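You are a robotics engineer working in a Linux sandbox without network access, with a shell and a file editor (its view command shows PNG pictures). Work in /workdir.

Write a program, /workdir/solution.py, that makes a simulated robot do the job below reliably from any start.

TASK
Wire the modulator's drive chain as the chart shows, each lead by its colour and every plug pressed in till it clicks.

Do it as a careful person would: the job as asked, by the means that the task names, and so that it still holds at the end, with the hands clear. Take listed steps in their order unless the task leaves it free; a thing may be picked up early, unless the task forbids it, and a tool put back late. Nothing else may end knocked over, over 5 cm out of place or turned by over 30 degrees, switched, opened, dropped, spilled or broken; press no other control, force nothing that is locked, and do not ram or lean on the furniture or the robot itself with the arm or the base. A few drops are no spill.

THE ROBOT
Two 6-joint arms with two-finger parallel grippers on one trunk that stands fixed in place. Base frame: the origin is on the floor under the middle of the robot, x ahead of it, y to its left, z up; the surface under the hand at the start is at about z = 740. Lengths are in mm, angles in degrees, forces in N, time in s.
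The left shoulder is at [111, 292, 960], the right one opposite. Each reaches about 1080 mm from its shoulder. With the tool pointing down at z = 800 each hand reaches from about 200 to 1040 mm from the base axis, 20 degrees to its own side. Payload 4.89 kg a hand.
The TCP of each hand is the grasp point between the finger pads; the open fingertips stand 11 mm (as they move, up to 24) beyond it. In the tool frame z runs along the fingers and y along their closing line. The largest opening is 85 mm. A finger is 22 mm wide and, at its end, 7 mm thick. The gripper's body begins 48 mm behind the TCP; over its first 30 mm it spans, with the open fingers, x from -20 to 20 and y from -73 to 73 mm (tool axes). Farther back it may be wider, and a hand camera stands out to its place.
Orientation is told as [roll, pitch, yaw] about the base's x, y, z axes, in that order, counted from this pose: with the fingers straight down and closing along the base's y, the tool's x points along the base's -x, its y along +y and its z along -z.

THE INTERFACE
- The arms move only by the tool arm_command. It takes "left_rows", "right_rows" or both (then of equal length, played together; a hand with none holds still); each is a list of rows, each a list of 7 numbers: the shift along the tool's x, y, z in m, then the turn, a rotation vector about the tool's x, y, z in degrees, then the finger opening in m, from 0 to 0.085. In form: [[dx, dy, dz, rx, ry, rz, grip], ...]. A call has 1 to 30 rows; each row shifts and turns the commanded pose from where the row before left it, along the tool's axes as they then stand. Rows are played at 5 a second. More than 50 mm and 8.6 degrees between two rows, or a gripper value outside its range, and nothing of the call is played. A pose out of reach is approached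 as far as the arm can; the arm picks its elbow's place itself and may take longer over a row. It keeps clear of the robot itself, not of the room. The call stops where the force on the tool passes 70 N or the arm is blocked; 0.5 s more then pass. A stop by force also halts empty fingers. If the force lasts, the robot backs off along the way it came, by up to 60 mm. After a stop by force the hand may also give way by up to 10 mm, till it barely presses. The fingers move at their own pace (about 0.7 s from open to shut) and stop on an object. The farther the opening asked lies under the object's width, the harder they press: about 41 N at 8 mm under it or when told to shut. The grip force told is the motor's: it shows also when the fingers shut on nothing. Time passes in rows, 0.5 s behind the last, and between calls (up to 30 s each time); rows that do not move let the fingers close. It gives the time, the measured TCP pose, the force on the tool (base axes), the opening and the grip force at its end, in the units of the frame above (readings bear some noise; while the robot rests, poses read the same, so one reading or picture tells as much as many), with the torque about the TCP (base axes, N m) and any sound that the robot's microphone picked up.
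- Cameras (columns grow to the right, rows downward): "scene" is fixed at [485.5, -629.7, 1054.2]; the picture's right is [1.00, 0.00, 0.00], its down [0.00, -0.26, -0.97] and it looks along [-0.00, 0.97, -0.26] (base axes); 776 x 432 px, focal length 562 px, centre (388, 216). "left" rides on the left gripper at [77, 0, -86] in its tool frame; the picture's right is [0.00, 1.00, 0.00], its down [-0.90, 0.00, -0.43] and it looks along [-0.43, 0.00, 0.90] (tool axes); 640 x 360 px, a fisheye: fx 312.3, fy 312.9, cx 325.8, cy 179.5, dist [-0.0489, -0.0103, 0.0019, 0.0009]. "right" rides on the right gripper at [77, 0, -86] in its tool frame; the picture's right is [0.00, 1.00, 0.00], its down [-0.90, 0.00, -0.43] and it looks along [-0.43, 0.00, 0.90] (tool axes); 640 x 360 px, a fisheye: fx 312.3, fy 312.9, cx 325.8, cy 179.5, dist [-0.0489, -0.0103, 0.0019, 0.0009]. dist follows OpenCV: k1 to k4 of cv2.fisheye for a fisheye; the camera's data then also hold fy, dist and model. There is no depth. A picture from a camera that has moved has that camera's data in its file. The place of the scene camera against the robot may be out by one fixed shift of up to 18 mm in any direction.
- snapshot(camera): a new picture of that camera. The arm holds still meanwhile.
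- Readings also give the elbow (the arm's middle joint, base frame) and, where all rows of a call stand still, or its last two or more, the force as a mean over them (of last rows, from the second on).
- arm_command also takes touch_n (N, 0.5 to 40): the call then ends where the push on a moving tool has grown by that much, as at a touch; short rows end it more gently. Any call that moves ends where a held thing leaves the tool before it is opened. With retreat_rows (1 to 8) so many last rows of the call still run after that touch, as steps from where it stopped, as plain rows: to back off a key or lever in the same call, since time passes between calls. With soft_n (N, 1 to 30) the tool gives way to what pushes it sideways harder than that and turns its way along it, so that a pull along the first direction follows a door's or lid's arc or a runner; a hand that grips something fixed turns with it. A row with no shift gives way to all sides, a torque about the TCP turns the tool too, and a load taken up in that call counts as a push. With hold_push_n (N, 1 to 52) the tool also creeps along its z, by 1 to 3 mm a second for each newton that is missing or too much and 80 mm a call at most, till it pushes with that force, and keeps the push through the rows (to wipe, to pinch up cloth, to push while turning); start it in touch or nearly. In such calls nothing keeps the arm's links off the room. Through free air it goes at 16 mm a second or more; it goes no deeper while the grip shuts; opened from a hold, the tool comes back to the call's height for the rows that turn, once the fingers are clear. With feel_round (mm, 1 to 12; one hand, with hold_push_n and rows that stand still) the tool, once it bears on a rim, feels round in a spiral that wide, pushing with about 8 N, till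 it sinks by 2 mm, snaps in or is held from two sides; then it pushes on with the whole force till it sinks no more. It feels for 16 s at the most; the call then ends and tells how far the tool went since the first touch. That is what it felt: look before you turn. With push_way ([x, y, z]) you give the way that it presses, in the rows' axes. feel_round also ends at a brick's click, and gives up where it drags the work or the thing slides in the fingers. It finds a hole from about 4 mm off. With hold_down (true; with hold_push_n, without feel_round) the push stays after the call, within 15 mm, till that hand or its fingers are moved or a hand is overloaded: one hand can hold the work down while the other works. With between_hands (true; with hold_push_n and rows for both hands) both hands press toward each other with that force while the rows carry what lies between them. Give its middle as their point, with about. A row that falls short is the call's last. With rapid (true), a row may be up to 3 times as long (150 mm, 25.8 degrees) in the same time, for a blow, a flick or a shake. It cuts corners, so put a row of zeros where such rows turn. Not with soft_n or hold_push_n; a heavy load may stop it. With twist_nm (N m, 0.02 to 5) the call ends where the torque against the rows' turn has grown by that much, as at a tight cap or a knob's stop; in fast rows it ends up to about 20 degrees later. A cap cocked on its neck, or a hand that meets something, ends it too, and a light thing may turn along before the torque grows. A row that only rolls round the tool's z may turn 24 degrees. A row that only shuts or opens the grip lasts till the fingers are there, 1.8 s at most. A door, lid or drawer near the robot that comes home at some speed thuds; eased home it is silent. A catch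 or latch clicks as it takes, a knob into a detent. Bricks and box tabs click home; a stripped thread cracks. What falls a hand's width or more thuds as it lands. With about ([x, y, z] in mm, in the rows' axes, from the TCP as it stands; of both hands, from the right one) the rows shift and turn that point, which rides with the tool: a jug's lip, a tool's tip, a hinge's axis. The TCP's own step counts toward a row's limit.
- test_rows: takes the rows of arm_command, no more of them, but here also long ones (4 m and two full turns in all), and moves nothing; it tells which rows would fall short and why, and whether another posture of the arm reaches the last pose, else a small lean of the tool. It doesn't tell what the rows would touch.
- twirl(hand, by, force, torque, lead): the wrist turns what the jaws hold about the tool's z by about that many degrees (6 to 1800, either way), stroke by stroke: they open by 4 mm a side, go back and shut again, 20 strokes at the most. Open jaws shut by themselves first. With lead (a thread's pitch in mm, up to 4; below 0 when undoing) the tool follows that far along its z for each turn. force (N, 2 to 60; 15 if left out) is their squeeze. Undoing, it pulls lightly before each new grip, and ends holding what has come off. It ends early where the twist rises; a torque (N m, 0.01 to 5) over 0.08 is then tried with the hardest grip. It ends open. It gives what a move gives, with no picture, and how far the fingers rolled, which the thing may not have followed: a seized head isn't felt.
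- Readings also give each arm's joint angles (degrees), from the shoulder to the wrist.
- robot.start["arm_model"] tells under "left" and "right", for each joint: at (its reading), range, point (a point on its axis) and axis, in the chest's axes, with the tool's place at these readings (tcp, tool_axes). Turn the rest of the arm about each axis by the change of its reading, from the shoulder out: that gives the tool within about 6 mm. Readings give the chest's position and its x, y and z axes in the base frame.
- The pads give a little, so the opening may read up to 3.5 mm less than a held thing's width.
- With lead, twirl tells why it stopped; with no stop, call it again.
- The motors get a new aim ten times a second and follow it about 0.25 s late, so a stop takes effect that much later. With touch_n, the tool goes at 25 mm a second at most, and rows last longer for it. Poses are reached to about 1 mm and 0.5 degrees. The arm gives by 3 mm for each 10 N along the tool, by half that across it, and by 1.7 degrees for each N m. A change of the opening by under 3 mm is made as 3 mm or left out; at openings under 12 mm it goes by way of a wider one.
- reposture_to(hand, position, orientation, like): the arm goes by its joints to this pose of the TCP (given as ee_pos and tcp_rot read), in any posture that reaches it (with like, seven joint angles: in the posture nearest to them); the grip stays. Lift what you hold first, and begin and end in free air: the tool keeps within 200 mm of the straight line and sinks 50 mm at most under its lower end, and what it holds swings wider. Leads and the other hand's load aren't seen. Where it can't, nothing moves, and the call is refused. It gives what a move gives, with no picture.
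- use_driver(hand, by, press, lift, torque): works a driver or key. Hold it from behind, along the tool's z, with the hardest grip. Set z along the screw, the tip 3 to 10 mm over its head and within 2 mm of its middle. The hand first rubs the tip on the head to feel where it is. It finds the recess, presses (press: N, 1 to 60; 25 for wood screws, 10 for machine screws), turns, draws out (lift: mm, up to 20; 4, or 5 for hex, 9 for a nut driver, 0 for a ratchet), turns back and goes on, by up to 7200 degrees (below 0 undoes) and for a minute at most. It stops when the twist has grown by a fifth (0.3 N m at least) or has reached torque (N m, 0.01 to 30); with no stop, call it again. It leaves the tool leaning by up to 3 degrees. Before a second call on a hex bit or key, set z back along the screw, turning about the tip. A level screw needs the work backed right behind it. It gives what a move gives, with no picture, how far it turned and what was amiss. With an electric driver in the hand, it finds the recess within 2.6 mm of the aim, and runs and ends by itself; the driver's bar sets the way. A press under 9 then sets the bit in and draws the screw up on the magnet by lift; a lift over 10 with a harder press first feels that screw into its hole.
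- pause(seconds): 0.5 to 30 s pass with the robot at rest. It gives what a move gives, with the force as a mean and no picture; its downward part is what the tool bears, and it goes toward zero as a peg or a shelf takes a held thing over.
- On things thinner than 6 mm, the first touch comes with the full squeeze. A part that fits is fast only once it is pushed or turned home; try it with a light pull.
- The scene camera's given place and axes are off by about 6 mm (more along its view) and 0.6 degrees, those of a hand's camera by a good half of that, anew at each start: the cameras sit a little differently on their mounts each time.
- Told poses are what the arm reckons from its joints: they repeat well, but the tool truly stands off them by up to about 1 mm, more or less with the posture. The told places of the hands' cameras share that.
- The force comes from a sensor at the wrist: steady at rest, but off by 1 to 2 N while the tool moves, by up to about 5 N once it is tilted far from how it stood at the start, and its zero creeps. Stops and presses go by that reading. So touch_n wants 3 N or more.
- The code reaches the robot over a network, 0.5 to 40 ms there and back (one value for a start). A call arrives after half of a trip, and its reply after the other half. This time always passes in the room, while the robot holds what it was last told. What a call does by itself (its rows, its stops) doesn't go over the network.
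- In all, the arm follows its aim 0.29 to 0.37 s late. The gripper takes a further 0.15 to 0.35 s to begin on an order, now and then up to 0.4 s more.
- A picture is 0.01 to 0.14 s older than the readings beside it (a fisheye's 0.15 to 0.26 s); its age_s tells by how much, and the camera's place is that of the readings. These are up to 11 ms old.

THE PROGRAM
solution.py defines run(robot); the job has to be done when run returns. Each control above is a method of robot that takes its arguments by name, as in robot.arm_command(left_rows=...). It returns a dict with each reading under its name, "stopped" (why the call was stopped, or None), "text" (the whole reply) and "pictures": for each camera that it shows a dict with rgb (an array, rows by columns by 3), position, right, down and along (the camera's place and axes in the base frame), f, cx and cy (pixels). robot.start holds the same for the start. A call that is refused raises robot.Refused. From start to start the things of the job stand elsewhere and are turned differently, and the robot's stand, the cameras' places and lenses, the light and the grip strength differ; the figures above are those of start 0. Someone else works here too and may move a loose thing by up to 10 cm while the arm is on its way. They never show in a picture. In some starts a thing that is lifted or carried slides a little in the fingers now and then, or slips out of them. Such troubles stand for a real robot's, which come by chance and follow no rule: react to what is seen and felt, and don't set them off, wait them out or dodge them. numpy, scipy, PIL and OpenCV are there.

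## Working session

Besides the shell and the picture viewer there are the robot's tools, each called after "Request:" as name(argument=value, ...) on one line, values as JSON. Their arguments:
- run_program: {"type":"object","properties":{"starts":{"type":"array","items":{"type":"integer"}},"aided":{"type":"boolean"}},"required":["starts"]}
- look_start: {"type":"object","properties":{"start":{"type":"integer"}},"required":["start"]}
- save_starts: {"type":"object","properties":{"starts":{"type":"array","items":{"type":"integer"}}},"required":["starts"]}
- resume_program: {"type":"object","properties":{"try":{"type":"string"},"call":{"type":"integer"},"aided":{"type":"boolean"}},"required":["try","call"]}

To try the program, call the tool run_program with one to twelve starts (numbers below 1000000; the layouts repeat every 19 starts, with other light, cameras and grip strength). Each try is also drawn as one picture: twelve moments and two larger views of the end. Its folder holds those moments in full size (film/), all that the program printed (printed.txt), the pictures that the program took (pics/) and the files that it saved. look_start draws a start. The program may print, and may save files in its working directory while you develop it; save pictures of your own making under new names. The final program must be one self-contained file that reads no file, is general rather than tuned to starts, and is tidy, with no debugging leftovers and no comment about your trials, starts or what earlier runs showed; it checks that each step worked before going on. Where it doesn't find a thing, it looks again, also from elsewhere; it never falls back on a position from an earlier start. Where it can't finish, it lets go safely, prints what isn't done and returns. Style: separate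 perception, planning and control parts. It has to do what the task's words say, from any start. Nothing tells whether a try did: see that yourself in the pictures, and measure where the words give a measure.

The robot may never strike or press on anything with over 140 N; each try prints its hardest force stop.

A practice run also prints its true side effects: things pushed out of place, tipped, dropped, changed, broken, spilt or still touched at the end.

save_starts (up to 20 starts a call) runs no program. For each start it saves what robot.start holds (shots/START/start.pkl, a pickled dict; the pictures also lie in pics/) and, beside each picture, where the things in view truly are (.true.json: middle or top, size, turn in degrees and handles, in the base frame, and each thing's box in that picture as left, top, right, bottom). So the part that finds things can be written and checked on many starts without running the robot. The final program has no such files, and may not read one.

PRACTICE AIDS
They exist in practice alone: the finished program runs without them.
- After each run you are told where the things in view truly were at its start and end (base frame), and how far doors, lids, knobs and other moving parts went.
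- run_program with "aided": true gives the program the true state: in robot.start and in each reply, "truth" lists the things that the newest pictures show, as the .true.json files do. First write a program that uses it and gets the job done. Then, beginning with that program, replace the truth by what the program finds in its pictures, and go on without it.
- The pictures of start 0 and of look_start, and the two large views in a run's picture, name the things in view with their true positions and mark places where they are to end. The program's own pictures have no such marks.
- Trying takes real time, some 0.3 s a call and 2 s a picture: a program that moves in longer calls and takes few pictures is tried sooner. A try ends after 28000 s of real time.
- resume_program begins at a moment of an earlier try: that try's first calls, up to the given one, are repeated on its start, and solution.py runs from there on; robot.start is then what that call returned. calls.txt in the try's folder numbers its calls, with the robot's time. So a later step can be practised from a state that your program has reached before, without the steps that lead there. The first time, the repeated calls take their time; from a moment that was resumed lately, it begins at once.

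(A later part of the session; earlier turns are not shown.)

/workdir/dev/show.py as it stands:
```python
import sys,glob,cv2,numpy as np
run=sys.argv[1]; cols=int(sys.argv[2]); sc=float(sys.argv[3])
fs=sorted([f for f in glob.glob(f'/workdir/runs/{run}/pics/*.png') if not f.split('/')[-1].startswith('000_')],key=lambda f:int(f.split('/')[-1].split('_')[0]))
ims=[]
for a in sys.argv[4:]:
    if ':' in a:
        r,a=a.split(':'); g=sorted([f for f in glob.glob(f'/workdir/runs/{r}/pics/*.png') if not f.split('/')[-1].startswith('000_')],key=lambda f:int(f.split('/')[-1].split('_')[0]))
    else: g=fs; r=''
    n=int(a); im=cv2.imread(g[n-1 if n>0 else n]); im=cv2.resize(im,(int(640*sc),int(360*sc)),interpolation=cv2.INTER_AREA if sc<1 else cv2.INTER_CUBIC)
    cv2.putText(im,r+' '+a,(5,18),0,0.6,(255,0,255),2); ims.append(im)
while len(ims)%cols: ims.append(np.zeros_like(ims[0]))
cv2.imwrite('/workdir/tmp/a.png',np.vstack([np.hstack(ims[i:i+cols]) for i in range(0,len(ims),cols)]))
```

Request:
run_program(starts=[1,2,5,8,9,14], aided=true)

```text
start 1: the program ran to its end; ended at 1073 s after 501 calls; force stops 0; side effects: none; picture: runs/013_start1/film.png
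truly, at the start (base frame, mm): blue coax lead middle [579.0, 420.0, 743.0]; blue coax plug middle [503.0, 428.0, 747.0], turned -75.0 degrees; blue coax plug middle [517.0, 376.0, 747.0], turned -75.0 degrees; red coax lead middle [588.0, 208.0, 752.0]; red coax plug middle [504.0, 228.0, 747.0], turned -85.0 degrees; red coax plug middle [509.0, 174.0, 747.0], turned -85.0 degrees; white coax lead middle [533.0, 290.0, 743.0]; white coax plug middle [433.0, 314.0, 747.0], turned -89.0 degrees; white coax plug middle [435.0, 260.0, 747.0], turned -89.0 degrees; green coax lead middle [505.0, 185.0, 743.0]; green coax plug middle [411.0, 227.0, 747.0], turned -99.0 degrees; green coax plug middle [403.0, 173.0, 747.0], turned -99.0 degrees; yellow coax lead middle [530.0, -104.0, 743.0]; yellow coax plug middle [433.0, -71.0, 747.0], turned -94.0 degrees; yellow coax plug middle [430.0, -124.0, 747.0], turned -94.0 degrees; slotted holder middle [648.0, -190.0, 757.0], turned -90.0 degrees
truly, at the end (base frame, mm): blue coax lead middle [676.0, 162.0, 844.0]; blue coax plug middle [663.0, 53.0, 786.0], turned 105.0 degrees; blue coax plug middle [663.0, 295.0, 788.0], turned -95.0 degrees; red coax lead middle [708.0, 169.0, 789.0]; red coax plug middle [663.0, 150.0, 786.0], turned -102.0 degrees; red coax plug middle [663.0, 222.0, 787.0], turned -110.0 degrees; white coax lead middle [721.0, -21.0, 791.0]; white coax plug middle [663.0, 7.0, 788.0], turned -67.0 degrees; white coax plug middle [663.0, -65.0, 786.0], turned -76.0 degrees; green coax lead middle [712.0, 398.0, 784.0]; green coax plug middle [663.0, 440.0, 786.0], turned -81.0 degrees; green coax plug middle [662.0, 375.0, 787.0], turned -17.0 degrees; yellow coax lead middle [706.0, 220.0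, 803.0]; yellow coax plug middle [663.0, 335.0, 787.0], turned -114.0 degrees; yellow coax plug middle [662.0, 110.0, 787.0], turned -80.0 degrees; isolator middle [448.0, -585.0, 762.0], turned -90.0 degrees
All five leads are plugged in.
r1 ok; r2 ok; y1 ok; y2 ok; g1 ok; g2 ok; b1 ok; b2 ok; w1 ok; w2 ok; empty [];

start 2: the program ran to its end; ended at 1588 s after 746 calls; force stops 1, the hardest at 70 N; side effects: none; picture: runs/013_start2/film.png
truly, at the start (base frame, mm): blue coax lead middle [536.0, 419.0, 748.0]; blue coax plug middle [449.0, 407.0, 747.0], turned -67.0 degrees; blue coax plug middle [470.0, 359.0, 747.0], turned -67.0 degrees; red coax lead middle [450.0, 426.0, 743.0]; red coax plug middle [354.0, 387.0, 747.0], turned -52.0 degrees; red coax plug middle [388.0, 344.0, 747.0], turned -52.0 degrees; white coax lead middle [478.0, 185.0, 743.0]; white coax plug middle [391.0, 240.0, 747.0], turned -107.0 degrees; white coax plug middle [375.0, 189.0, 747.0], turned -107.0 degrees; green coax lead middle [537.0, 67.0, 746.0]; green coax plug middle [492.0, 116.0, 747.0], turned -88.0 degrees; green coax plug middle [493.0, 62.0, 747.0], turned -88.0 degrees; yellow coax lead middle [468.0, -52.0, 743.0]; yellow coax plug middle [371.0, -18.0, 747.0], turned -94.0 degrees; yellow coax plug middle [367.0, -72.0, 747.0], turned -94.0 degrees; slotted holder middle [498.0, -140.0, 757.0], turned -90.0 degrees
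truly, at the end (base frame, mm): blue coax lead middle [561.0, 292.0, 782.0]; blue coax plug middle [427.0, 344.0, 747.0], turned 72.0 degrees; blue coax plug middle [613.0, 345.0, 787.0], turned -102.0 degrees; red coax lead middle [654.0, 267.0, 785.0]; red coax plug middle [613.0, 273.0, 787.0], turned -125.0 degrees; red coax plug middle [613.0, 200.0, 787.0], turned -76.0 degrees; white coax lead middle [479.0, 186.0, 743.0]; white coax plug middle [391.0, 234.0, 747.0], turned -97.0 degrees; white coax plug middle [375.0, 189.0, 747.0], turned -107.0 degrees; green coax lead middle [591.0, 473.0, 799.0]; green coax plug middle [505.0, 507.0, 748.0], turned 0.0 degrees; green coax plug middle [614.0, 425.0, 787.0], turned -128.0 degrees; yellow coax lead middle [658.0, 269.0, 801.0]; yellow coax plug middle [613.0, 385.0, 787.0], turned -116.0 degrees; yellow coax plug middle [614.0, 160.0, 787.0], turned -95.0 degrees; wiring chart middle [795.0, 313.0, 873.0], turned -90.0 degrees
Not plugged in: pulser out, amplifier in, amplifier out, load in
r1 ok; r shifted; r2 ok; y1 ok; y shifted; y2 ok; g1 ok; g shifted; g shifted; g shifted; g shifted; g anew; g1 NOCLICK; g1 NOCLICK; g SETBACK: the hand didn't get there: stopped in row 1 (left hand): the force on; g1 ok; b1 NOCLICK; b1 NOCLICK; b1 ok; b shifted;

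start 5: the program ran to its end; ended at 1925 s after 949 calls; force stops 0; side effects: none; picture: runs/013_start5/film.png
truly, at the start (base frame, mm): blue coax lead middle [610.0, 534.0, 743.0]; blue coax plug middle [507.0, 535.0, 747.0], turned -76.0 degrees; blue coax plug middle [520.0, 484.0, 747.0], turned -76.0 degrees; red coax lead middle [617.0, 262.0, 772.0]; red coax plug middle [533.0, 310.0, 747.0], turned -102.0 degrees; red coax plug middle [522.0, 258.0, 747.0], turned -102.0 degrees; white coax lead middle [504.0, 310.0, 743.0]; white coax plug middle [401.0, 308.0, 747.0], turned -73.0 degrees; white coax plug middle [417.0, 256.0, 747.0], turned -73.0 degrees; green coax lead middle [492.0, 55.0, 743.0]; green coax plug middle [401.0, 104.0, 747.0], turned -103.0 degrees; green coax plug middle [389.0, 51.0, 747.0], turned -103.0 degrees; yellow coax lead middle [567.0, -46.0, 742.0]; yellow coax plug middle [479.0, -10.0, 747.0], turned -81.0 degrees; yellow coax plug middle [487.0, -63.0, 747.0], turned -81.0 degrees; slotted holder middle [548.0, -190.0, 757.0], turned -90.0 degrees
truly, at the end (base frame, mm): blue coax lead middle [699.0, 179.0, 813.0]; blue coax plug middle [664.0, 53.0, 787.0], turned 89.0 degrees; blue coax plug middle [663.0, 295.0, 786.0], turned -76.0 degrees; red coax lead middle [716.0, 168.0, 798.0]; red coax plug middle [663.0, 150.0, 787.0], turned 41.0 degrees; red coax plug middle [663.0, 223.0, 787.0], turned -114.0 degrees; white coax lead middle [529.0, 294.0, 743.0]; white coax plug middle [436.0, 327.0, 747.0], turned -87.0 degrees; white coax plug middle [424.0, 255.0, 747.0], turned -82.0 degrees; green coax lead middle [710.0, 404.0, 782.0]; green coax plug middle [663.0, 375.0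, 786.0], turned 68.0 degrees; green coax plug middle [663.0, 440.0, 786.0], turned -75.0 degrees; yellow coax lead middle [681.0, 230.0, 813.0]; yellow coax plug middle [663.0, 110.0, 787.0], turned 94.0 degrees; yellow coax plug middle [663.0, 335.0, 787.0], turned -112.0 degrees; isolator middle [448.0, -585.0, 762.0], turned -90.0 degrees
Not plugged in: amplifier out, load in
r1 ok; r2 ok; y1 NOCLICK; y1 NOCLICK; y1 ok; y2 NOCLICK; y2 NOCLICK; y2 ok; g1 NOCLICK; g1 NOCLICK; g1 ok; g2 NOCLICK; g2 NOCLICK; g2 ok; b shifted; b1 ok; b2 NOCLICK; b2 NOCLICK; b2 ok;

start 8: the program ran to its end; ended at 1791 s after 916 calls; force stops 0; side effects: none; picture: runs/013_start8/film.png
truly, at the start (base frame, mm): blue coax lead middle [602.0, 527.0, 743.0]; blue coax plug middle [504.0, 555.0, 747.0], turned -92.0 degrees; blue coax plug middle [501.0, 503.0, 747.0], turned -92.0 degrees; red coax lead middle [565.0, 309.0, 742.0]; red coax plug middle [492.0, 353.0, 747.0], turned -114.0 degrees; red coax plug middle [470.0, 304.0, 747.0], turned -114.0 degrees; white coax lead middle [586.0, 183.0, 748.0]; white coax plug middle [505.0, 220.0, 747.0], turned -81.0 degrees; white coax plug middle [514.0, 167.0, 747.0], turned -81.0 degrees; green coax lead middle [481.0, 11.0, 743.0]; green coax plug middle [390.0, 60.0, 747.0], turned -103.0 degrees; green coax plug middle [378.0, 8.0, 747.0], turned -103.0 degrees; yellow coax lead middle [507.0, -84.0, 743.0]; yellow coax plug middle [405.0, -71.0, 747.0], turned -82.0 degrees; yellow coax plug middle [412.0, -124.0, 747.0], turned -82.0 degrees; slotted holder middle [548.0, -190.0, 757.0], turned -90.0 degrees
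truly, at the end (base frame, mm): blue coax lead middle [550.0, 489.0, 743.0]; blue coax plug middle [450.0, 571.0, 747.0], turned -100.0 degrees; blue coax plug middle [469.0, 386.0, 747.0], turned -75.0 degrees; red coax lead middle [713.0, 169.0, 801.0]; red coax plug middle [664.0, 150.0, 787.0], turned 66.0 degrees; red coax plug middle [663.0, 223.0, 787.0], turned -105.0 degrees; white coax lead middle [586.0, 183.0, 748.0]; white coax plug middle [505.0, 220.0, 747.0], turned -81.0 degrees; white coax plug middle [514.0, 167.0, 747.0], turned -81.0 degrees; green coax lead middle [717.0, 397.0, 792.0]; green coax plug middle [664.0, 375.0, 787.0], turned 50.0 degrees; green coax plug middle [663.0, 440.0, 788.0], turned -79.0 degrees; yellow coax lead middle [655.0, 266.0, 782.0]; yellow coax plug middle [520.0, 208.0, 747.0], turned 110.0 degrees; yellow coax plug middle [663.0, 335.0, 790.0], turned -107.0 degrees; isolator middle [448.0, -585.0, 762.0], turned -90.0 degrees
Not plugged in: switch in, switch out, attenuator out, amplifier in, amplifier out, load in
r1 ok; r2 ok; y1 NOCLICK; y1 NOCLICK; y1 NOCLICK; y1 NOCLICK; y1 NOCLICK; y1 NOCLICK; y1 NOCLICK; y1 NOCLICK; y1 NOCLICK; g1 NOCLICK; g1 NOCLICK; g1 ok; g2 NOCLICK; g2 NOCLICK; g2 NOCLICK; g2 ok; b shifted;

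start 9: the program ran to its end; ended at 1750 s after 884 calls; force stops 0; side effects: none; picture: runs/013_start9/film.png
truly, at the start (base frame, mm): blue coax lead middle [626.0, 524.0, 743.0]; blue coax plug middle [529.0, 528.0, 747.0], turned -83.0 degrees; blue coax plug middle [524.0, 511.0, 747.0], turned -90.0 degrees; red coax lead middle [500.0, 282.0, 743.0]; red coax plug middle [410.0, 333.0, 747.0], turned -104.0 degrees; red coax plug middle [397.0, 280.0, 747.0], turned -104.0 degrees; white coax lead middle [572.0, 205.0, 745.0]; white coax plug middle [487.0, 159.0, 747.0], turned -57.0 degrees; white coax plug middle [517.0, 114.0, 747.0], turned -57.0 degrees; green coax lead middle [520.0, 108.0, 743.0]; green coax plug middle [417.0, 109.0, 747.0], turned -75.0 degrees; green coax plug middle [431.0, 57.0, 747.0], turned -75.0 degrees; yellow coax lead middle [533.0, -88.0, 743.0]; yellow coax plug middle [431.0, -97.0, 747.0], turned -70.0 degrees; yellow coax plug middle [450.0, -148.0, 747.0], turned -70.0 degrees; slotted holder middle [648.0, -190.0, 757.0], turned -90.0 degrees
truly, at the end (base frame, mm): blue coax lead middle [626.0, 524.0, 743.0]; blue coax plug middle [529.0, 528.0, 747.0], turned -83.0 degrees; blue coax plug middle [524.0, 511.0, 747.0], turned -90.0 degrees; red coax lead middle [715.0, 188.0, 785.0]; red coax plug middle [663.0, 222.0, 786.0], turned -120.0 degrees; red coax plug middle [663.0, 150.0, 787.0], turned -74.0 degrees; white coax lead middle [554.0, 86.0, 745.0]; white coax plug middle [466.0, 145.0, 747.0], turned -116.0 degrees; white coax plug middle [451.0, 57.0, 747.0], turned -107.0 degrees; green coax lead middle [669.0, 346.0, 789.0]; green coax plug middle [664.0,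 440.0, 791.0], turned -84.0 degrees; green coax plug middle [543.0, 283.0, 750.0], turned -74.0 degrees; yellow coax lead middle [622.0, 251.0, 775.0]; yellow coax plug middle [663.0, 335.0, 787.0], turned -141.0 degrees; yellow coax plug middle [474.0, 196.0, 747.0], turned -72.0 degrees; isolator middle [448.0, -585.0, 762.0], turned -90.0 degrees
Not plugged in: pulser out, switch gate, switch out, attenuator out, amplifier in, amplifier out, load in
r1 NOCLICK; r1 NOCLICK; r1 NOCLICK; r1 NOCLICK; r1 NOCLICK; r1 ok; r2 NOCLICK; r2 ok; y1 NOCLICK; y1 NOCLICK; y1 NOCLICK; y1 NOCLICK; y1 NOCLICK; y SETBACK: the plug has slid in the fingers; y shifted; y shifted; y1 ok; g1 NOCLICK; g1 NOCLICK;

start 14: the program ran to its end; ended at 1797 s after 867 calls; force stops 0; side effects: none; picture: runs/013_start14/film.png
truly, at the start (base frame, mm): blue coax lead middle [431.0, 489.0, 743.0]; blue coax plug middle [329.0, 479.0, 747.0], turned -69.0 degrees; blue coax plug middle [348.0, 429.0, 747.0], turned -69.0 degrees; red coax lead middle [463.0, 327.0, 743.0]; red coax plug middle [364.0, 354.0, 747.0], turned -90.0 degrees; red coax plug middle [364.0, 300.0, 747.0], turned -90.0 degrees; white coax lead middle [498.0, 162.0, 742.0]; white coax plug middle [417.0, 181.0, 747.0], turned -112.0 degrees; white coax plug middle [397.0, 132.0, 747.0], turned -112.0 degrees; green coax lead middle [517.0, 42.0, 742.0]; green coax plug middle [448.0, 49.0, 747.0], turned -110.0 degrees; green coax plug middle [429.0, -1.0, 747.0], turned -110.0 degrees; yellow coax lead middle [490.0, -141.0, 743.0]; yellow coax plug middle [408.0, -87.0, 747.0], turned -117.0 degrees; yellow coax plug middle [384.0, -135.0, 747.0], turned -117.0 degrees; slotted holder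 middle [598.0, -190.0, 757.0], turned -90.0 degrees
truly, at the end (base frame, mm): blue coax lead middle [431.0, 488.0, 743.0]; blue coax plug middle [329.0, 479.0, 747.0], turned -69.0 degrees; blue coax plug middle [347.0, 429.0, 747.0], turned -70.0 degrees; red coax lead middle [666.0, 187.0, 785.0]; red coax plug middle [613.0, 222.0, 787.0], turned -121.0 degrees; red coax plug middle [613.0, 150.0, 787.0], turned -72.0 degrees; white coax lead middle [497.0, 162.0, 743.0]; white coax plug middle [414.0, 167.0, 747.0], turned -89.0 degrees; white coax plug middle [397.0, 132.0, 747.0], turned -112.0 degrees; green coax lead middle [641.0, 438.0, 784.0]; green coax plug middle [613.0, 375.0, 787.0], turned -99.0 degrees; green coax plug middle [614.0, 439.0, 790.0], turned -12.0 degrees; yellow coax lead middle [655.0, 222.0, 800.0]; yellow coax plug middle [613.0, 335.0, 787.0], turned -110.0 degrees; yellow coax plug middle [613.0, 110.0, 786.0], turned -56.0 degrees; isolator middle [398.0, -585.0, 762.0], turned -90.0 degrees
Not plugged in: pulser out, switch out, amplifier in, amplifier out, load in
r1 NOCLICK; r1 NOCLICK; r1 ok; r2 NOCLICK; r2 ok; y1 ok; y shifted; y2 NOCLICK; y2 NOCLICK; y2 NOCLICK; y SETBACK: the plug has slid in the fingers; y2 ok; g1 ok; g shifted; g2 NOCLICK; g2 NOCLICK; g2 NOCLICK; g2 NOCLICK; g2 NOCLICK;
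```

```bash
cd /workdir && for s in 1 5 8; do echo == $s; grep -E 'press|drawn|probe|top ' runs/013_start$s/log.txt | cut -c1-90 | head -24; done
```

```text
== 1
t94 c43 p15 top -1.33
t112 c54 p16  probe [0.00 0.00] depth 7.6 force [-3.2 0.86 10.8]
t124 c61 p16 press True last 31.3 10.0 1.70
t196 c86 p22 top -0.88
t214 c97 p23  probe [0.00 0.00] depth 5.2 force [-3.0 3.1 14.3]
t231 c107 p23 press True last 30.1 15.9 2.0
t303 c136 p30 top -0.96
t320 c146 p31  probe [0.00 0.00] depth 4.1 force [-2.1 1.01 16.0]
t339 c157 p31 press True last 30.3 22.8 2.0
t405 c182 p37 top -1.67
t424 c193 p38  probe [0.00 0.00] depth 4.3 force [-4.6 0.45 15.0]
t440 c203 p38 press True last 30.9 15.3 2.0
t510 c232 p45 top -1.51
t527 c242 p46  probe [0.00 0.00] depth 3.9 force [-1.60 -2.0 14.1]
t545 c253 p46 press True last 29.7 16.7 4.1
t615 c278 p52 top -2.1
t630 c287 p53  probe [0.00 0.00] depth 2.7 force [-3.3 1.19 14.0]
t652 c300 p53 press True last 30.2 23.2 6.4
t720 c329 p60 top -1.49
t738 c340 p61  probe [0.00 0.00] depth 7.0 force [-3.7 0.91 10.8]
t750 c347 p61 press True last 30.8 6.0 5.5
t815 c372 p67 top -0.92
t832 c382 p68  probe [0.00 0.00] depth 4.1 force [-1.90 1.56 14.0]
t854 c395 p68 press True last 28.8 25.4 7.2
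== 5
t96 c43 p15 top 1.07
t110 c51 p16  probe [0.00 0.00] depth 1.30 force [-3.0 0.04 13.5]
t124 c61 p16  probe [-2.5 0.00] depth 5.2 force [-1.56 -0.69 14.5]
t143 c72 p16 press True last 30.2 21.0 2.0
t215 c97 p22 top -0.55
t226 c103 p23  probe [0.00 0.00] depth 0.10 force [-3.9 1.07 8.8]
t239 c112 p23  probe [-2.5 0.00] depth 3.7 force [-1.94 1.20 13.5]
t258 c123 p23 press True last 29.5 16.5 4.8
t329 c152 p30 top 1.03
t346 c162 p31  probe [0.00 0.00] depth 4.2 force [-2.2 -0.15 13.6]
t376 c180 p31 press False last 33.1 53.7 2.0
t406 c196 p32 drawn 13.6 pull 4.4
t420 c199 p32 top -2.2
t440 c210 p33  probe [0.00 0.00] depth 3.6 force [-4.0 -2.3 15.5]
t473 c229 p33 press False last 31.7 53.6 6.8
t502 c245 p34 drawn 14.1 pull 2.1
t522 c250 p34 top -3.3
t536 c257 p35  probe [0.00 0.00] depth 0.14 force [-0.59 0.21 9.1]
t549 c266 p35  probe [-2.5 0.00] depth 4.5 force [-3.0 -0.36 14.8]
t568 c277 p35 press True last 30.1 19.8 2.0
t633 c302 p41 top 0.53
t650 c312 p42  probe [0.00 0.00] depth 4.5 force [-3.1 1.76 13.2]
t684 c332 p42 press False last 29.9 55.9 7.9
t713 c348 p43 drawn 14.1 pull 11.2
== 8
t94 c43 p15 top -0.89
t110 c53 p16  probe [0.00 0.00] depth 4.3 force [-1.89 -2.0 13.0]
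t133 c67 p16 press True last 30.3 30.2 4.9
t204 c92 p22 top -0.27
t222 c103 p23  probe [0.00 0.00] depth 4.9 force [-0.83 0.73 14.4]
t238 c113 p23 press True last 30.4 16.8 1.90
t309 c142 p30 top -0.55
t326 c152 p31  probe [0.00 0.00] depth 4.3 force [-1.63 -0.24 14.2]
t356 c170 p31 press False last 33.3 53.5 2.3
t384 c186 p32 drawn 14.1 pull 12.3
t398 c189 p32 top -1.26
t417 c200 p33  probe [0.00 0.00] depth 4.2 force [-0.83 -0.17 13.9]
t447 c218 p33 press False last 33.1 56.4 2.7
t475 c234 p34 drawn 14.1 pull 8.1
t488 c237 p34 top -1.16
t508 c248 p35  probe [0.00 0.00] depth 4.4 force [-2.7 -0.30 14.4]
t536 c266 p35 press False last 32.3 55.5 1.50
t564 c282 p36 drawn 14.1 pull 12.7
t578 c285 p36 top 0.44
t597 c296 p37  probe [0.00 0.00] depth 3.8 force [-2.5 -0.67 14.9]
t628 c315 p37 press False last 30.8 52.9 8.4
t655 c331 p38 drawn 14.1 pull 9.7
t669 c334 p38 top -2.3
t687 c344 p39  probe [0.00 0.00] depth 4.1 force [-1.38 -1.15 14.0]
```

```bash
cd /workdir && python3 dev/show.py 013_start8 3 0.8 31 32 33 35 013_start5:31 013_start5:32 013_start5:42 013_start9:16 013_start9:17
```

```text
(no output)
```

View /workdir/tmp/a.png

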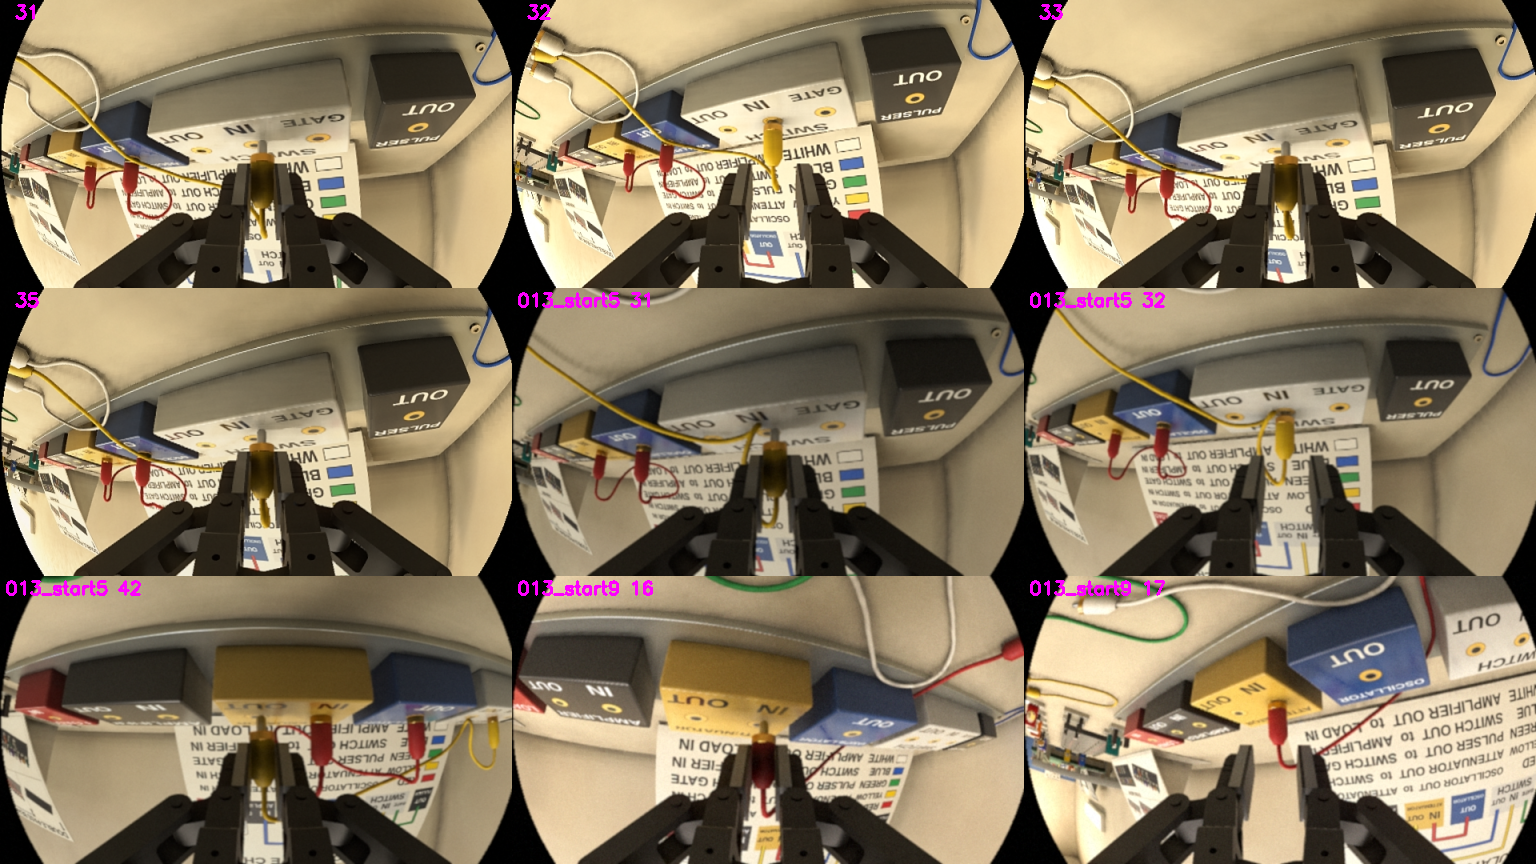

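```bash
cd /workdir && python3 - <<'E'
import pickle,numpy as np,re
for s in (8,5,9,14,2):
    sh={x['n']:x for x in pickle.load(open(f'runs/013_start{s}/shots.pkl','rb'))}
    L=open(f'runs/013_start{s}/log.txt').read().split('\n')
    print('==',s)
    k=0
    for i,l in enumerate(L):
        m=re.match(r't\d+ c(\d+) p(\d+) press (\w+) last (.*)',l)
        if not m: continue
        n=int(m[2]); col={'r':'red','y':'yellow','g':'green','b':'blue','w':'white'}[[x for x in L[i:] if 'RESULT' in x][0].split('RESULT ')[1][0]]
        def pl(n,near):
            t=[x for x in (sh[n]['truth'] or []) if 'plug' in x['name'] and col in x['name'] and x['centre'][2]>780]
            t.sort(key=lambda x:np.linalg.norm(np.array(x['centre'][:2])-near[:2]))
            return (np.round(t[0]['centre'],1).tolist(),t[0].get('tilt')) if t else None
        near=np.array(sh[n]['last']['left_ee_pos'])
        pr=[x for x in L[:i] if 'probe' in x][-1].split('probe')[1]
        k+=1
        if k<9: print(m[1],m[3],m[4],'| held',pl(n,near),'| after',pl(n+1,near) if n+1 in sh else None,'|',pr)
E
```

```text
== 8
67 True 30.3 30.2 4.9 | held ([653.0, 231.0, 797.0], 1) | after ([664.0, 222.0, 787.0], 3) |  [0.00 0.00] depth 4.3 force [-1.89 -2.0 13.0]
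113 True 30.4 16.8 1.90 | held ([651.0, 155.0, 797.0], 1) | after ([664.0, 150.0, 787.0], 3) |  [0.00 0.00] depth 4.9 force [-0.83 0.73 14.4]
170 False 33.3 53.5 2.3 | held ([653.0, 343.0, 797.0], 1) | after ([664.0, 335.0, 790.0], 4) |  [0.00 0.00] depth 4.3 force [-1.63 -0.24 14.2]
218 False 33.1 56.4 2.7 | held ([646.0, 348.0, 797.0], 6) | after ([664.0, 335.0, 790.0], 3) |  [0.00 0.00] depth 4.2 force [-0.83 -0.17 13.9]
266 False 32.3 55.5 1.50 | held ([645.0, 348.0, 797.0], 3) | after ([664.0, 335.0, 789.0], 2) |  [0.00 0.00] depth 4.4 force [-2.7 -0.30 14.4]
315 False 30.8 52.9 8.4 | held ([646.0, 348.0, 797.0], 5) | after ([664.0, 335.0, 791.0], 4) |  [0.00 0.00] depth 3.8 force [-2.5 -0.67 14.9]
361 False 33.7 52.8 1.90 | held ([646.0, 348.0, 797.0], 5) | after ([664.0, 335.0, 791.0], 4) |  [0.00 0.00] depth 4.1 force [-1.38 -1.15 14.0]
409 False 33.3 54.0 1.90 | held ([646.0, 347.0, 797.0], 5) | after ([665.0, 334.0, 791.0], 5) |  [0.00 0.00] depth 3.6 force [-0.60 -0.62 14.2]
== 5
72 True 30.2 21.0 2.0 | held ([654.0, 230.0, 797.0], 0) | after ([664.0, 222.0, 787.0], 2) |  [-2.5 0.00] depth 5.2 force [-1.56 -0.69 14.5]
123 True 29.5 16.5 4.8 | held ([649.0, 154.0, 797.0], 10) | after ([662.0, 150.0, 787.0], 3) |  [-2.5 0.00] depth 3.7 force [-1.94 1.20 13.5]
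180 False 33.1 53.7 2.0 | held ([654.0, 343.0, 797.0], 1) | after ([664.0, 335.0, 791.0], 5) |  [0.00 0.00] depth 4.2 force [-2.2 -0.15 13.6]
229 False 31.7 53.6 6.8 | held ([644.0, 343.0, 797.0], 5) | after ([665.0, 335.0, 792.0], 5) |  [0.00 0.00] depth 3.6 force [-4.0 -2.3 15.5]
277 True 30.1 19.8 2.0 | held ([645.0, 343.0, 797.0], 5) | after ([664.0, 335.0, 787.0], 2) |  [-2.5 0.00] depth 4.5 force [-3.0 -0.36 14.8]
332 False 29.9 55.9 7.9 | held ([651.0, 114.0, 797.0], 2) | after ([664.0, 110.0, 789.0], 3) |  [0.00 0.00] depth 4.5 force [-3.1 1.76 13.2]
382 False 33.2 55.9 1.50 | held ([646.0, 123.0, 797.0], 5) | after ([664.0, 110.0, 791.0], 4) |  [0.00 0.00] depth 3.9 force [-3.9 0.73 16.8]
422 True 30.5 15.6 2.0 | held ([645.0, 122.0, 797.0], 5) | after ([664.0, 110.0, 787.0], 3) |  [0.00 0.00] depth 6.1 force [-3.2 -0.50 13.0]
== 9
71 False 31.0 54.2 6.1 | held ([651.0, 150.0, 797.0], 1) | after ([664.0, 150.0, 788.0], 4) |  [0.00 0.00] depth 5.1 force [-2.1 1.03 13.4]
119 False 32.8 52.8 2.0 | held ([649.0, 166.0, 797.0], 4) | after ([664.0, 150.0, 790.0], 4) |  [0.00 0.00] depth 3.8 force [-1.57 -0.38 15.2]
168 False 31.6 55.3 2.0 | held ([649.0, 166.0, 797.0], 5) | after ([664.0, 150.0, 788.0], 3) |  [0.00 0.00] depth 5.1 force [-2.7 0.46 13.8]
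217 False 31.8 52.3 6.7 | held ([649.0, 166.0, 797.0], 4) | after ([664.0, 149.0, 790.0], 3) |  [0.00 0.00] depth 4.5 force [-3.7 0.69 16.5]
266 False 33.1 56.0 2.9 | held ([649.0, 166.0, 797.0], 4) | after ([664.0, 149.0, 791.0], 4) |  [0.00 0.00] depth 3.7 force [-2.5 0.18 14.1]
307 True 30.6 16.8 2.0 | held ([649.0, 167.0, 797.0], 3) | after ([664.0, 150.0, 787.0], 4) |  [0.00 0.00] depth 5.4 force [-3.0 0.22 14.0]
360 False 32.6 52.6 3.5 | held ([650.0, 227.0, 797.0], 1) | after ([664.0, 222.0, 790.0], 4) |  [0.00 0.00] depth 4.3 force [-2.3 -1.07 13.5]
400 True 30.2 14.4 2.0 | held ([647.0, 239.0, 797.0], 3) | after ([663.0, 222.0, 786.0], 2) |  [0.00 0.00] depth 4.7 force [-3.2 0.50 13.4]
== 14
72 False 29.0 55.6 9.6 | held ([600.0, 150.0, 797.0], 1) | after ([614.0, 150.0, 789.0], 3) |  [0.00 0.00] depth 4.6 force [-1.99 1.28 13.0]
120 False 33.3 56.8 1.60 | held ([599.0, 165.0, 797.0], 4) | after ([614.0, 149.0, 790.0], 3) |  [0.00 0.00] depth 4.4 force [-2.5 -0.04 13.5]
161 True 29.0 15.1 6.8 | held ([598.0, 166.0, 797.0], 4) | after ([613.0, 149.0, 787.0], 3) |  [0.00 0.00] depth 5.4 force [-1.02 -0.44 15.2]
214 False 31.6 52.9 7.2 | held ([600.0, 227.0, 797.0], 2) | after ([614.0, 222.0, 789.0], 3) |  [0.00 0.00] depth 3.8 force [-2.2 1.98 13.3]
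254 True 29.7 17.7 4.0 | held ([598.0, 238.0, 797.0], 5) | after ([613.0, 222.0, 787.0], 2) |  [0.00 0.00] depth 3.9 force [-1.02 -0.78 13.3]
305 True 31.0 27.1 1.60 | held ([602.0, 342.0, 797.0], 1) | after ([614.0, 335.0, 787.0], 3) |  [0.00 0.00] depth 4.6 force [-0.62 -0.83 14.2]
380 False 33.3 52.2 2.9 | held ([600.0, 113.0, 797.0], 3) | after ([614.0, 110.0, 791.0], 4) |  [0.00 0.00] depth 3.8 force [-1.08 1.19 14.0]
428 False 33.9 52.9 2.0 | held ([595.0, 122.0, 797.0], 3) | after ([614.0, 109.0, 791.0], 5) |  [0.00 0.00] depth 3.7 force [-2.8 1.64 13.1]
== 2
63 True 30.2 15.1 2.1 | held ([600.0, 200.0, 798.0], 1) | after ([614.0, 200.0, 787.0], 3) |  [0.00 0.00] depth 6.5 force [-1.24 -0.86 13.5]
132 True 28.8 19.5 6.8 | held ([601.0, 278.0, 797.0], 1) | after ([614.0, 273.0, 787.0], 3) |  [0.00 0.00] depth 5.4 force [-1.76 -2.6 15.0]
186 True 30.0 5.9 4.0 | held ([602.0, 394.0, 797.0], 1) | after ([614.0, 385.0, 787.0], 4) |  [0.00 0.00] depth 4.6 force [-2.4 -2.7 14.3]
256 True 30.2 23.1 2.5 | held ([599.0, 163.0, 797.0], 3) | after ([614.0, 160.0, 787.0], 2) |  [0.00 0.00] depth 4.5 force [-2.1 -0.90 14.5]
307 True 30.4 20.6 4.0 | held ([600.0, 430.0, 797.0], 3) | after ([613.0, 424.0, 787.0], 3) |  [0.00 0.00] depth 6.1 force [-3.2 -0.74 14.7]
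454 False 32.4 53.1 2.5 | held ([602.0, 432.0, 797.0], 1) | after ([614.0, 425.0, 789.0], 3) |  [0.00 0.00] depth 5.0 force [-3.0 -2.4 13.6]
506 False 31.5 54.4 2.5 | held ([592.0, 435.0, 796.0], 1) | after ([613.0, 425.0, 789.0], 1) |  [-2.5 0.00] depth 5.1 force [-2.4 -3.9 14.2]
575 True 30.2 14.0 4.8 | held ([601.0, 431.0, 797.0], 1) | after ([614.0, 425.0, 787.0], 3) |  [0.00 0.00] depth 6.5 force [-1.68 -2.5 9.6]
```

```bash
cd /workdir && grep -vE 'probe|top |grip|survey' runs/013_start2/log.txt | cut -c1-170 | sed -n '2,75p'
```

```text
t51 c27 p13 inspect red [146.0 -225.7 7.8] 38.6 rise 2.1 0.88
t62 c31 p13 touch True 0.82 pitch 45.0 yaw 38.6 cost 0.00 14.0
t64 c34 p14 held 0.50 0.65
t64 c34 p14 landing attenuator in [155.2 -192.5] [-45.0 18.0]
t133 c63 p16 press True last 30.2 15.1 2.1
t134 c64 p16 RESULT r1 ok
t160 c76 p21 inspect red [129.2 -180.9 10.5] -20.0 rise -9.4 0.86
t160 c76 p21 shift to [218.0 -170.0] -23.0
t169 c80 p21 touch False -0.03 pitch 0.00 yaw -20.0 cost 0.00 14.0
t185 c88 p22 RESULT r shifted
t206 c98 p27 inspect red [215.4 -174.8 7.4] 3.0 rise 1.44 0.84
t215 c102 p27 touch True 0.75 pitch 45.0 yaw 3.0 cost 0.00 14.0
t217 c105 p28 held 0.50 0.57
t286 c132 p29 press True last 28.8 19.5 6.8
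t287 c133 p29 RESULT r2 ok
t311 c145 p34 inspect yellow [508.6 -242.4 7.3] -2.3 rise -0.17 0.69
t320 c149 p34 touch True 0.86 pitch 45.0 yaw -2.3 cost 0.00 14.0
t323 c152 p35 held 0.50 0.48
t323 c152 p35 landing switch in [239.8 -192.5] [-45.0 -18.0]
t384 c176 p37    ! stopped in row 3 (left hand): the held thing left the tool; the commanded pose is now the measured one [] None
t400 c186 p37    ! stopped in row 4 (left hand): the force on the tool passed its limit at 70 N (the readings are from after the stop); the commanded [] snap
t400 c186 p37 press True last 30.0 5.9 4.0
t401 c187 p37 RESULT y1 ok
t425 c199 p42 inspect yellow [273.5 -154.9 11.1] 24.2 rise -14.4 0.69
t425 c199 p42 shift to [206.0 -155.0] -326.9
t434 c203 p42 touch False -0.90 pitch 0.00 yaw 24.2 cost 1.05 14.0
t449 c211 p43 RESULT y shifted
t468 c221 p48 inspect yellow [203.2 -161.0 9.7] 22.2 rise -5.2 0.82
t478 c225 p48 touch True 0.70 pitch 45.0 yaw 22.2 cost 0.00 14.0
t480 c228 p49 held 1.50 0.56
t538 c249 p50    ! stopped in row 3 (left hand): the held thing left the tool; the commanded pose is now the measured one [] None
t551 c256 p50 press True last 30.2 23.1 2.5
t552 c257 p50 RESULT y2 ok
t575 c269 p55 inspect green [373.9 -121.6 8.4] 2.0 rise 0.11 0.77
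t584 c273 p55 touch True 0.81 pitch 45.0 yaw -8.0 cost 5.0 14.0
t587 c276 p56 held 1.00 0.66
t587 c276 p56 landing switch gate [-52.5 -203.5] [-45.0 -6.0]
t652 c301 p58    ! stopped in row 3 (left hand): the held thing left the tool; the commanded pose is now the measured one [] None
t662 c307 p58 press True last 30.4 20.6 4.0
t664 c308 p58 RESULT g1 ok
t687 c320 p63 inspect green [-14.9 -70.6 6.0] -62.4 rise -9.2 0.38
t687 c320 p63 shift to [182.0 -140.0] -295.1
t698 c324 p63 touch True 2.4 pitch 20.0 yaw -62.4 cost 3.2 14.0
t722 c333 p64 RESULT g shifted
t741 c343 p69 inspect green [152.4 -108.0 13.0] 70.2 rise -20.6 0.75
t741 c343 p69 shift to [206.0 -155.0] -317.7
t752 c347 p69 touch False -0.18 pitch 0.00 yaw 70.2 cost 2.5 14.0
t767 c355 p70 RESULT g shifted
t786 c365 p75 inspect green [186.6 -136.5 8.7] 79.1 rise -4.9 0.84
t786 c365 p75 shift to [170.0 -155.0] -325.9
t797 c369 p75 touch False -0.13 pitch 20.0 yaw 79.1 cost 3.5 14.0
t814 c377 p76 RESULT g shifted
t833 c387 p81 inspect green [170.5 -156.8 9.3] 54.3 rise -10.5 0.81
t833 c387 p81 shift to [206.0 -125.0] -286.6
t843 c391 p81 touch False 0.34 pitch 0.00 yaw 54.3 cost 6.2 14.0
t858 c399 p82 RESULT g shifted
t887 c412 p86    ! None [] pop
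t896 c418 p86 drawn 13.7 pull 15.8
t896 c418 p86 RESULT g anew
t896 c418 p86 landing switch gate [-52.5 -203.5] [-45.0 -6.0]
t956 c442 p88    ! stopped in row 3 (left hand): the held thing left the tool; the commanded pose is now the measured one [] None
t977 c454 p88 press False last 32.4 53.1 2.5
t979 c455 p88 RESULT g1 NOCLICK
t1007 c470 p89 drawn 13.7 pull 15.4
t1048 c493 p90    ! stopped in row 3 (left hand): the held thing left the tool; the commanded pose is now the measured one [] None
t1072 c506 p90 press False last 31.5 54.4 2.5
t1073 c507 p90 RESULT g1 NOCLICK
t1101 c522 p91 drawn 13.7 pull 13.2
t1102 c523 p91 RESULT g SETBACK: the hand didn't get there: stopped in row 1 (left hand): the force on 
t1144 c539 p96 inspect green [130.9 -95.2 8.1] 133.2 rise -2.7 0.84
t1159 c544 p96 touch True 0.75 pitch 45.0 yaw 133.2 cost 0.00 14.0
t1162 c547 p97 held 1.00 0.83
t1162 c547 p97 landing switch gate [-52.5 -203.5] [-45.0 -6.0]
t1231 c575 p99 press True last 30.2 14.0 4.8
```

```bash
cd /workdir && python3 dev/show.py 013_start2 3 0.8 21 42 63 69 75 81 91 96 -1; grep -E 'inspect|shift to|landing|SETB|top ' runs/013_start14/log.txt | cut -c1-120 | sed -n '8,30p'
```

```text
t479 c233 p28 top 0.37
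t541 c267 p34 inspect yellow [527.6 -205.4 6.8] -25.6 rise -0.76 0.73
t553 c274 p35 landing switch in [239.8 -192.5] [-45.0 -18.0]
t589 c283 p36 top -0.64
t650 c318 p42 inspect yellow [262.2 -154.6 11.6] 3.8 rise -13.0 0.60
t650 c318 p42 shift to [110.0 -185.0] -358.4
t699 c340 p48 inspect yellow [110.4 -187.0 8.9] -25.9 rise -1.01 0.77
t742 c352 p49 top -0.13
t832 c399 p51 top -2.6
t926 c447 p53 top -1.20
t1019 c495 p55 top -3.6
t1019 c495 p55 RESULT y SETBACK: the plug has slid in the fingers
t1066 c511 p60 inspect yellow [113.2 -194.0 10.3] -31.9 rise -7.2 0.74
t1110 c523 p61 top -0.82
t1171 c558 p67 inspect green [390.9 -165.4 7.9] -20.0 rise 0.31 0.82
t1183 c565 p68 landing switch gate [-15.4 -220.8] [-45.0 -6.0]
t1220 c574 p69 top -1.05
t1282 c610 p75 inspect green [-7.0 -217.2 12.2] -21.7 rise 5.9 0.85
t1282 c610 p75 shift to [62.0 -185.0] -0.89
t1324 c632 p81 inspect green [62.2 -192.4 7.5] 1.97 rise 0.44 0.84
t1370 c644 p82 top -1.01
t1460 c691 p84 top 1.27
t1552 c738 p86 top -1.10
```

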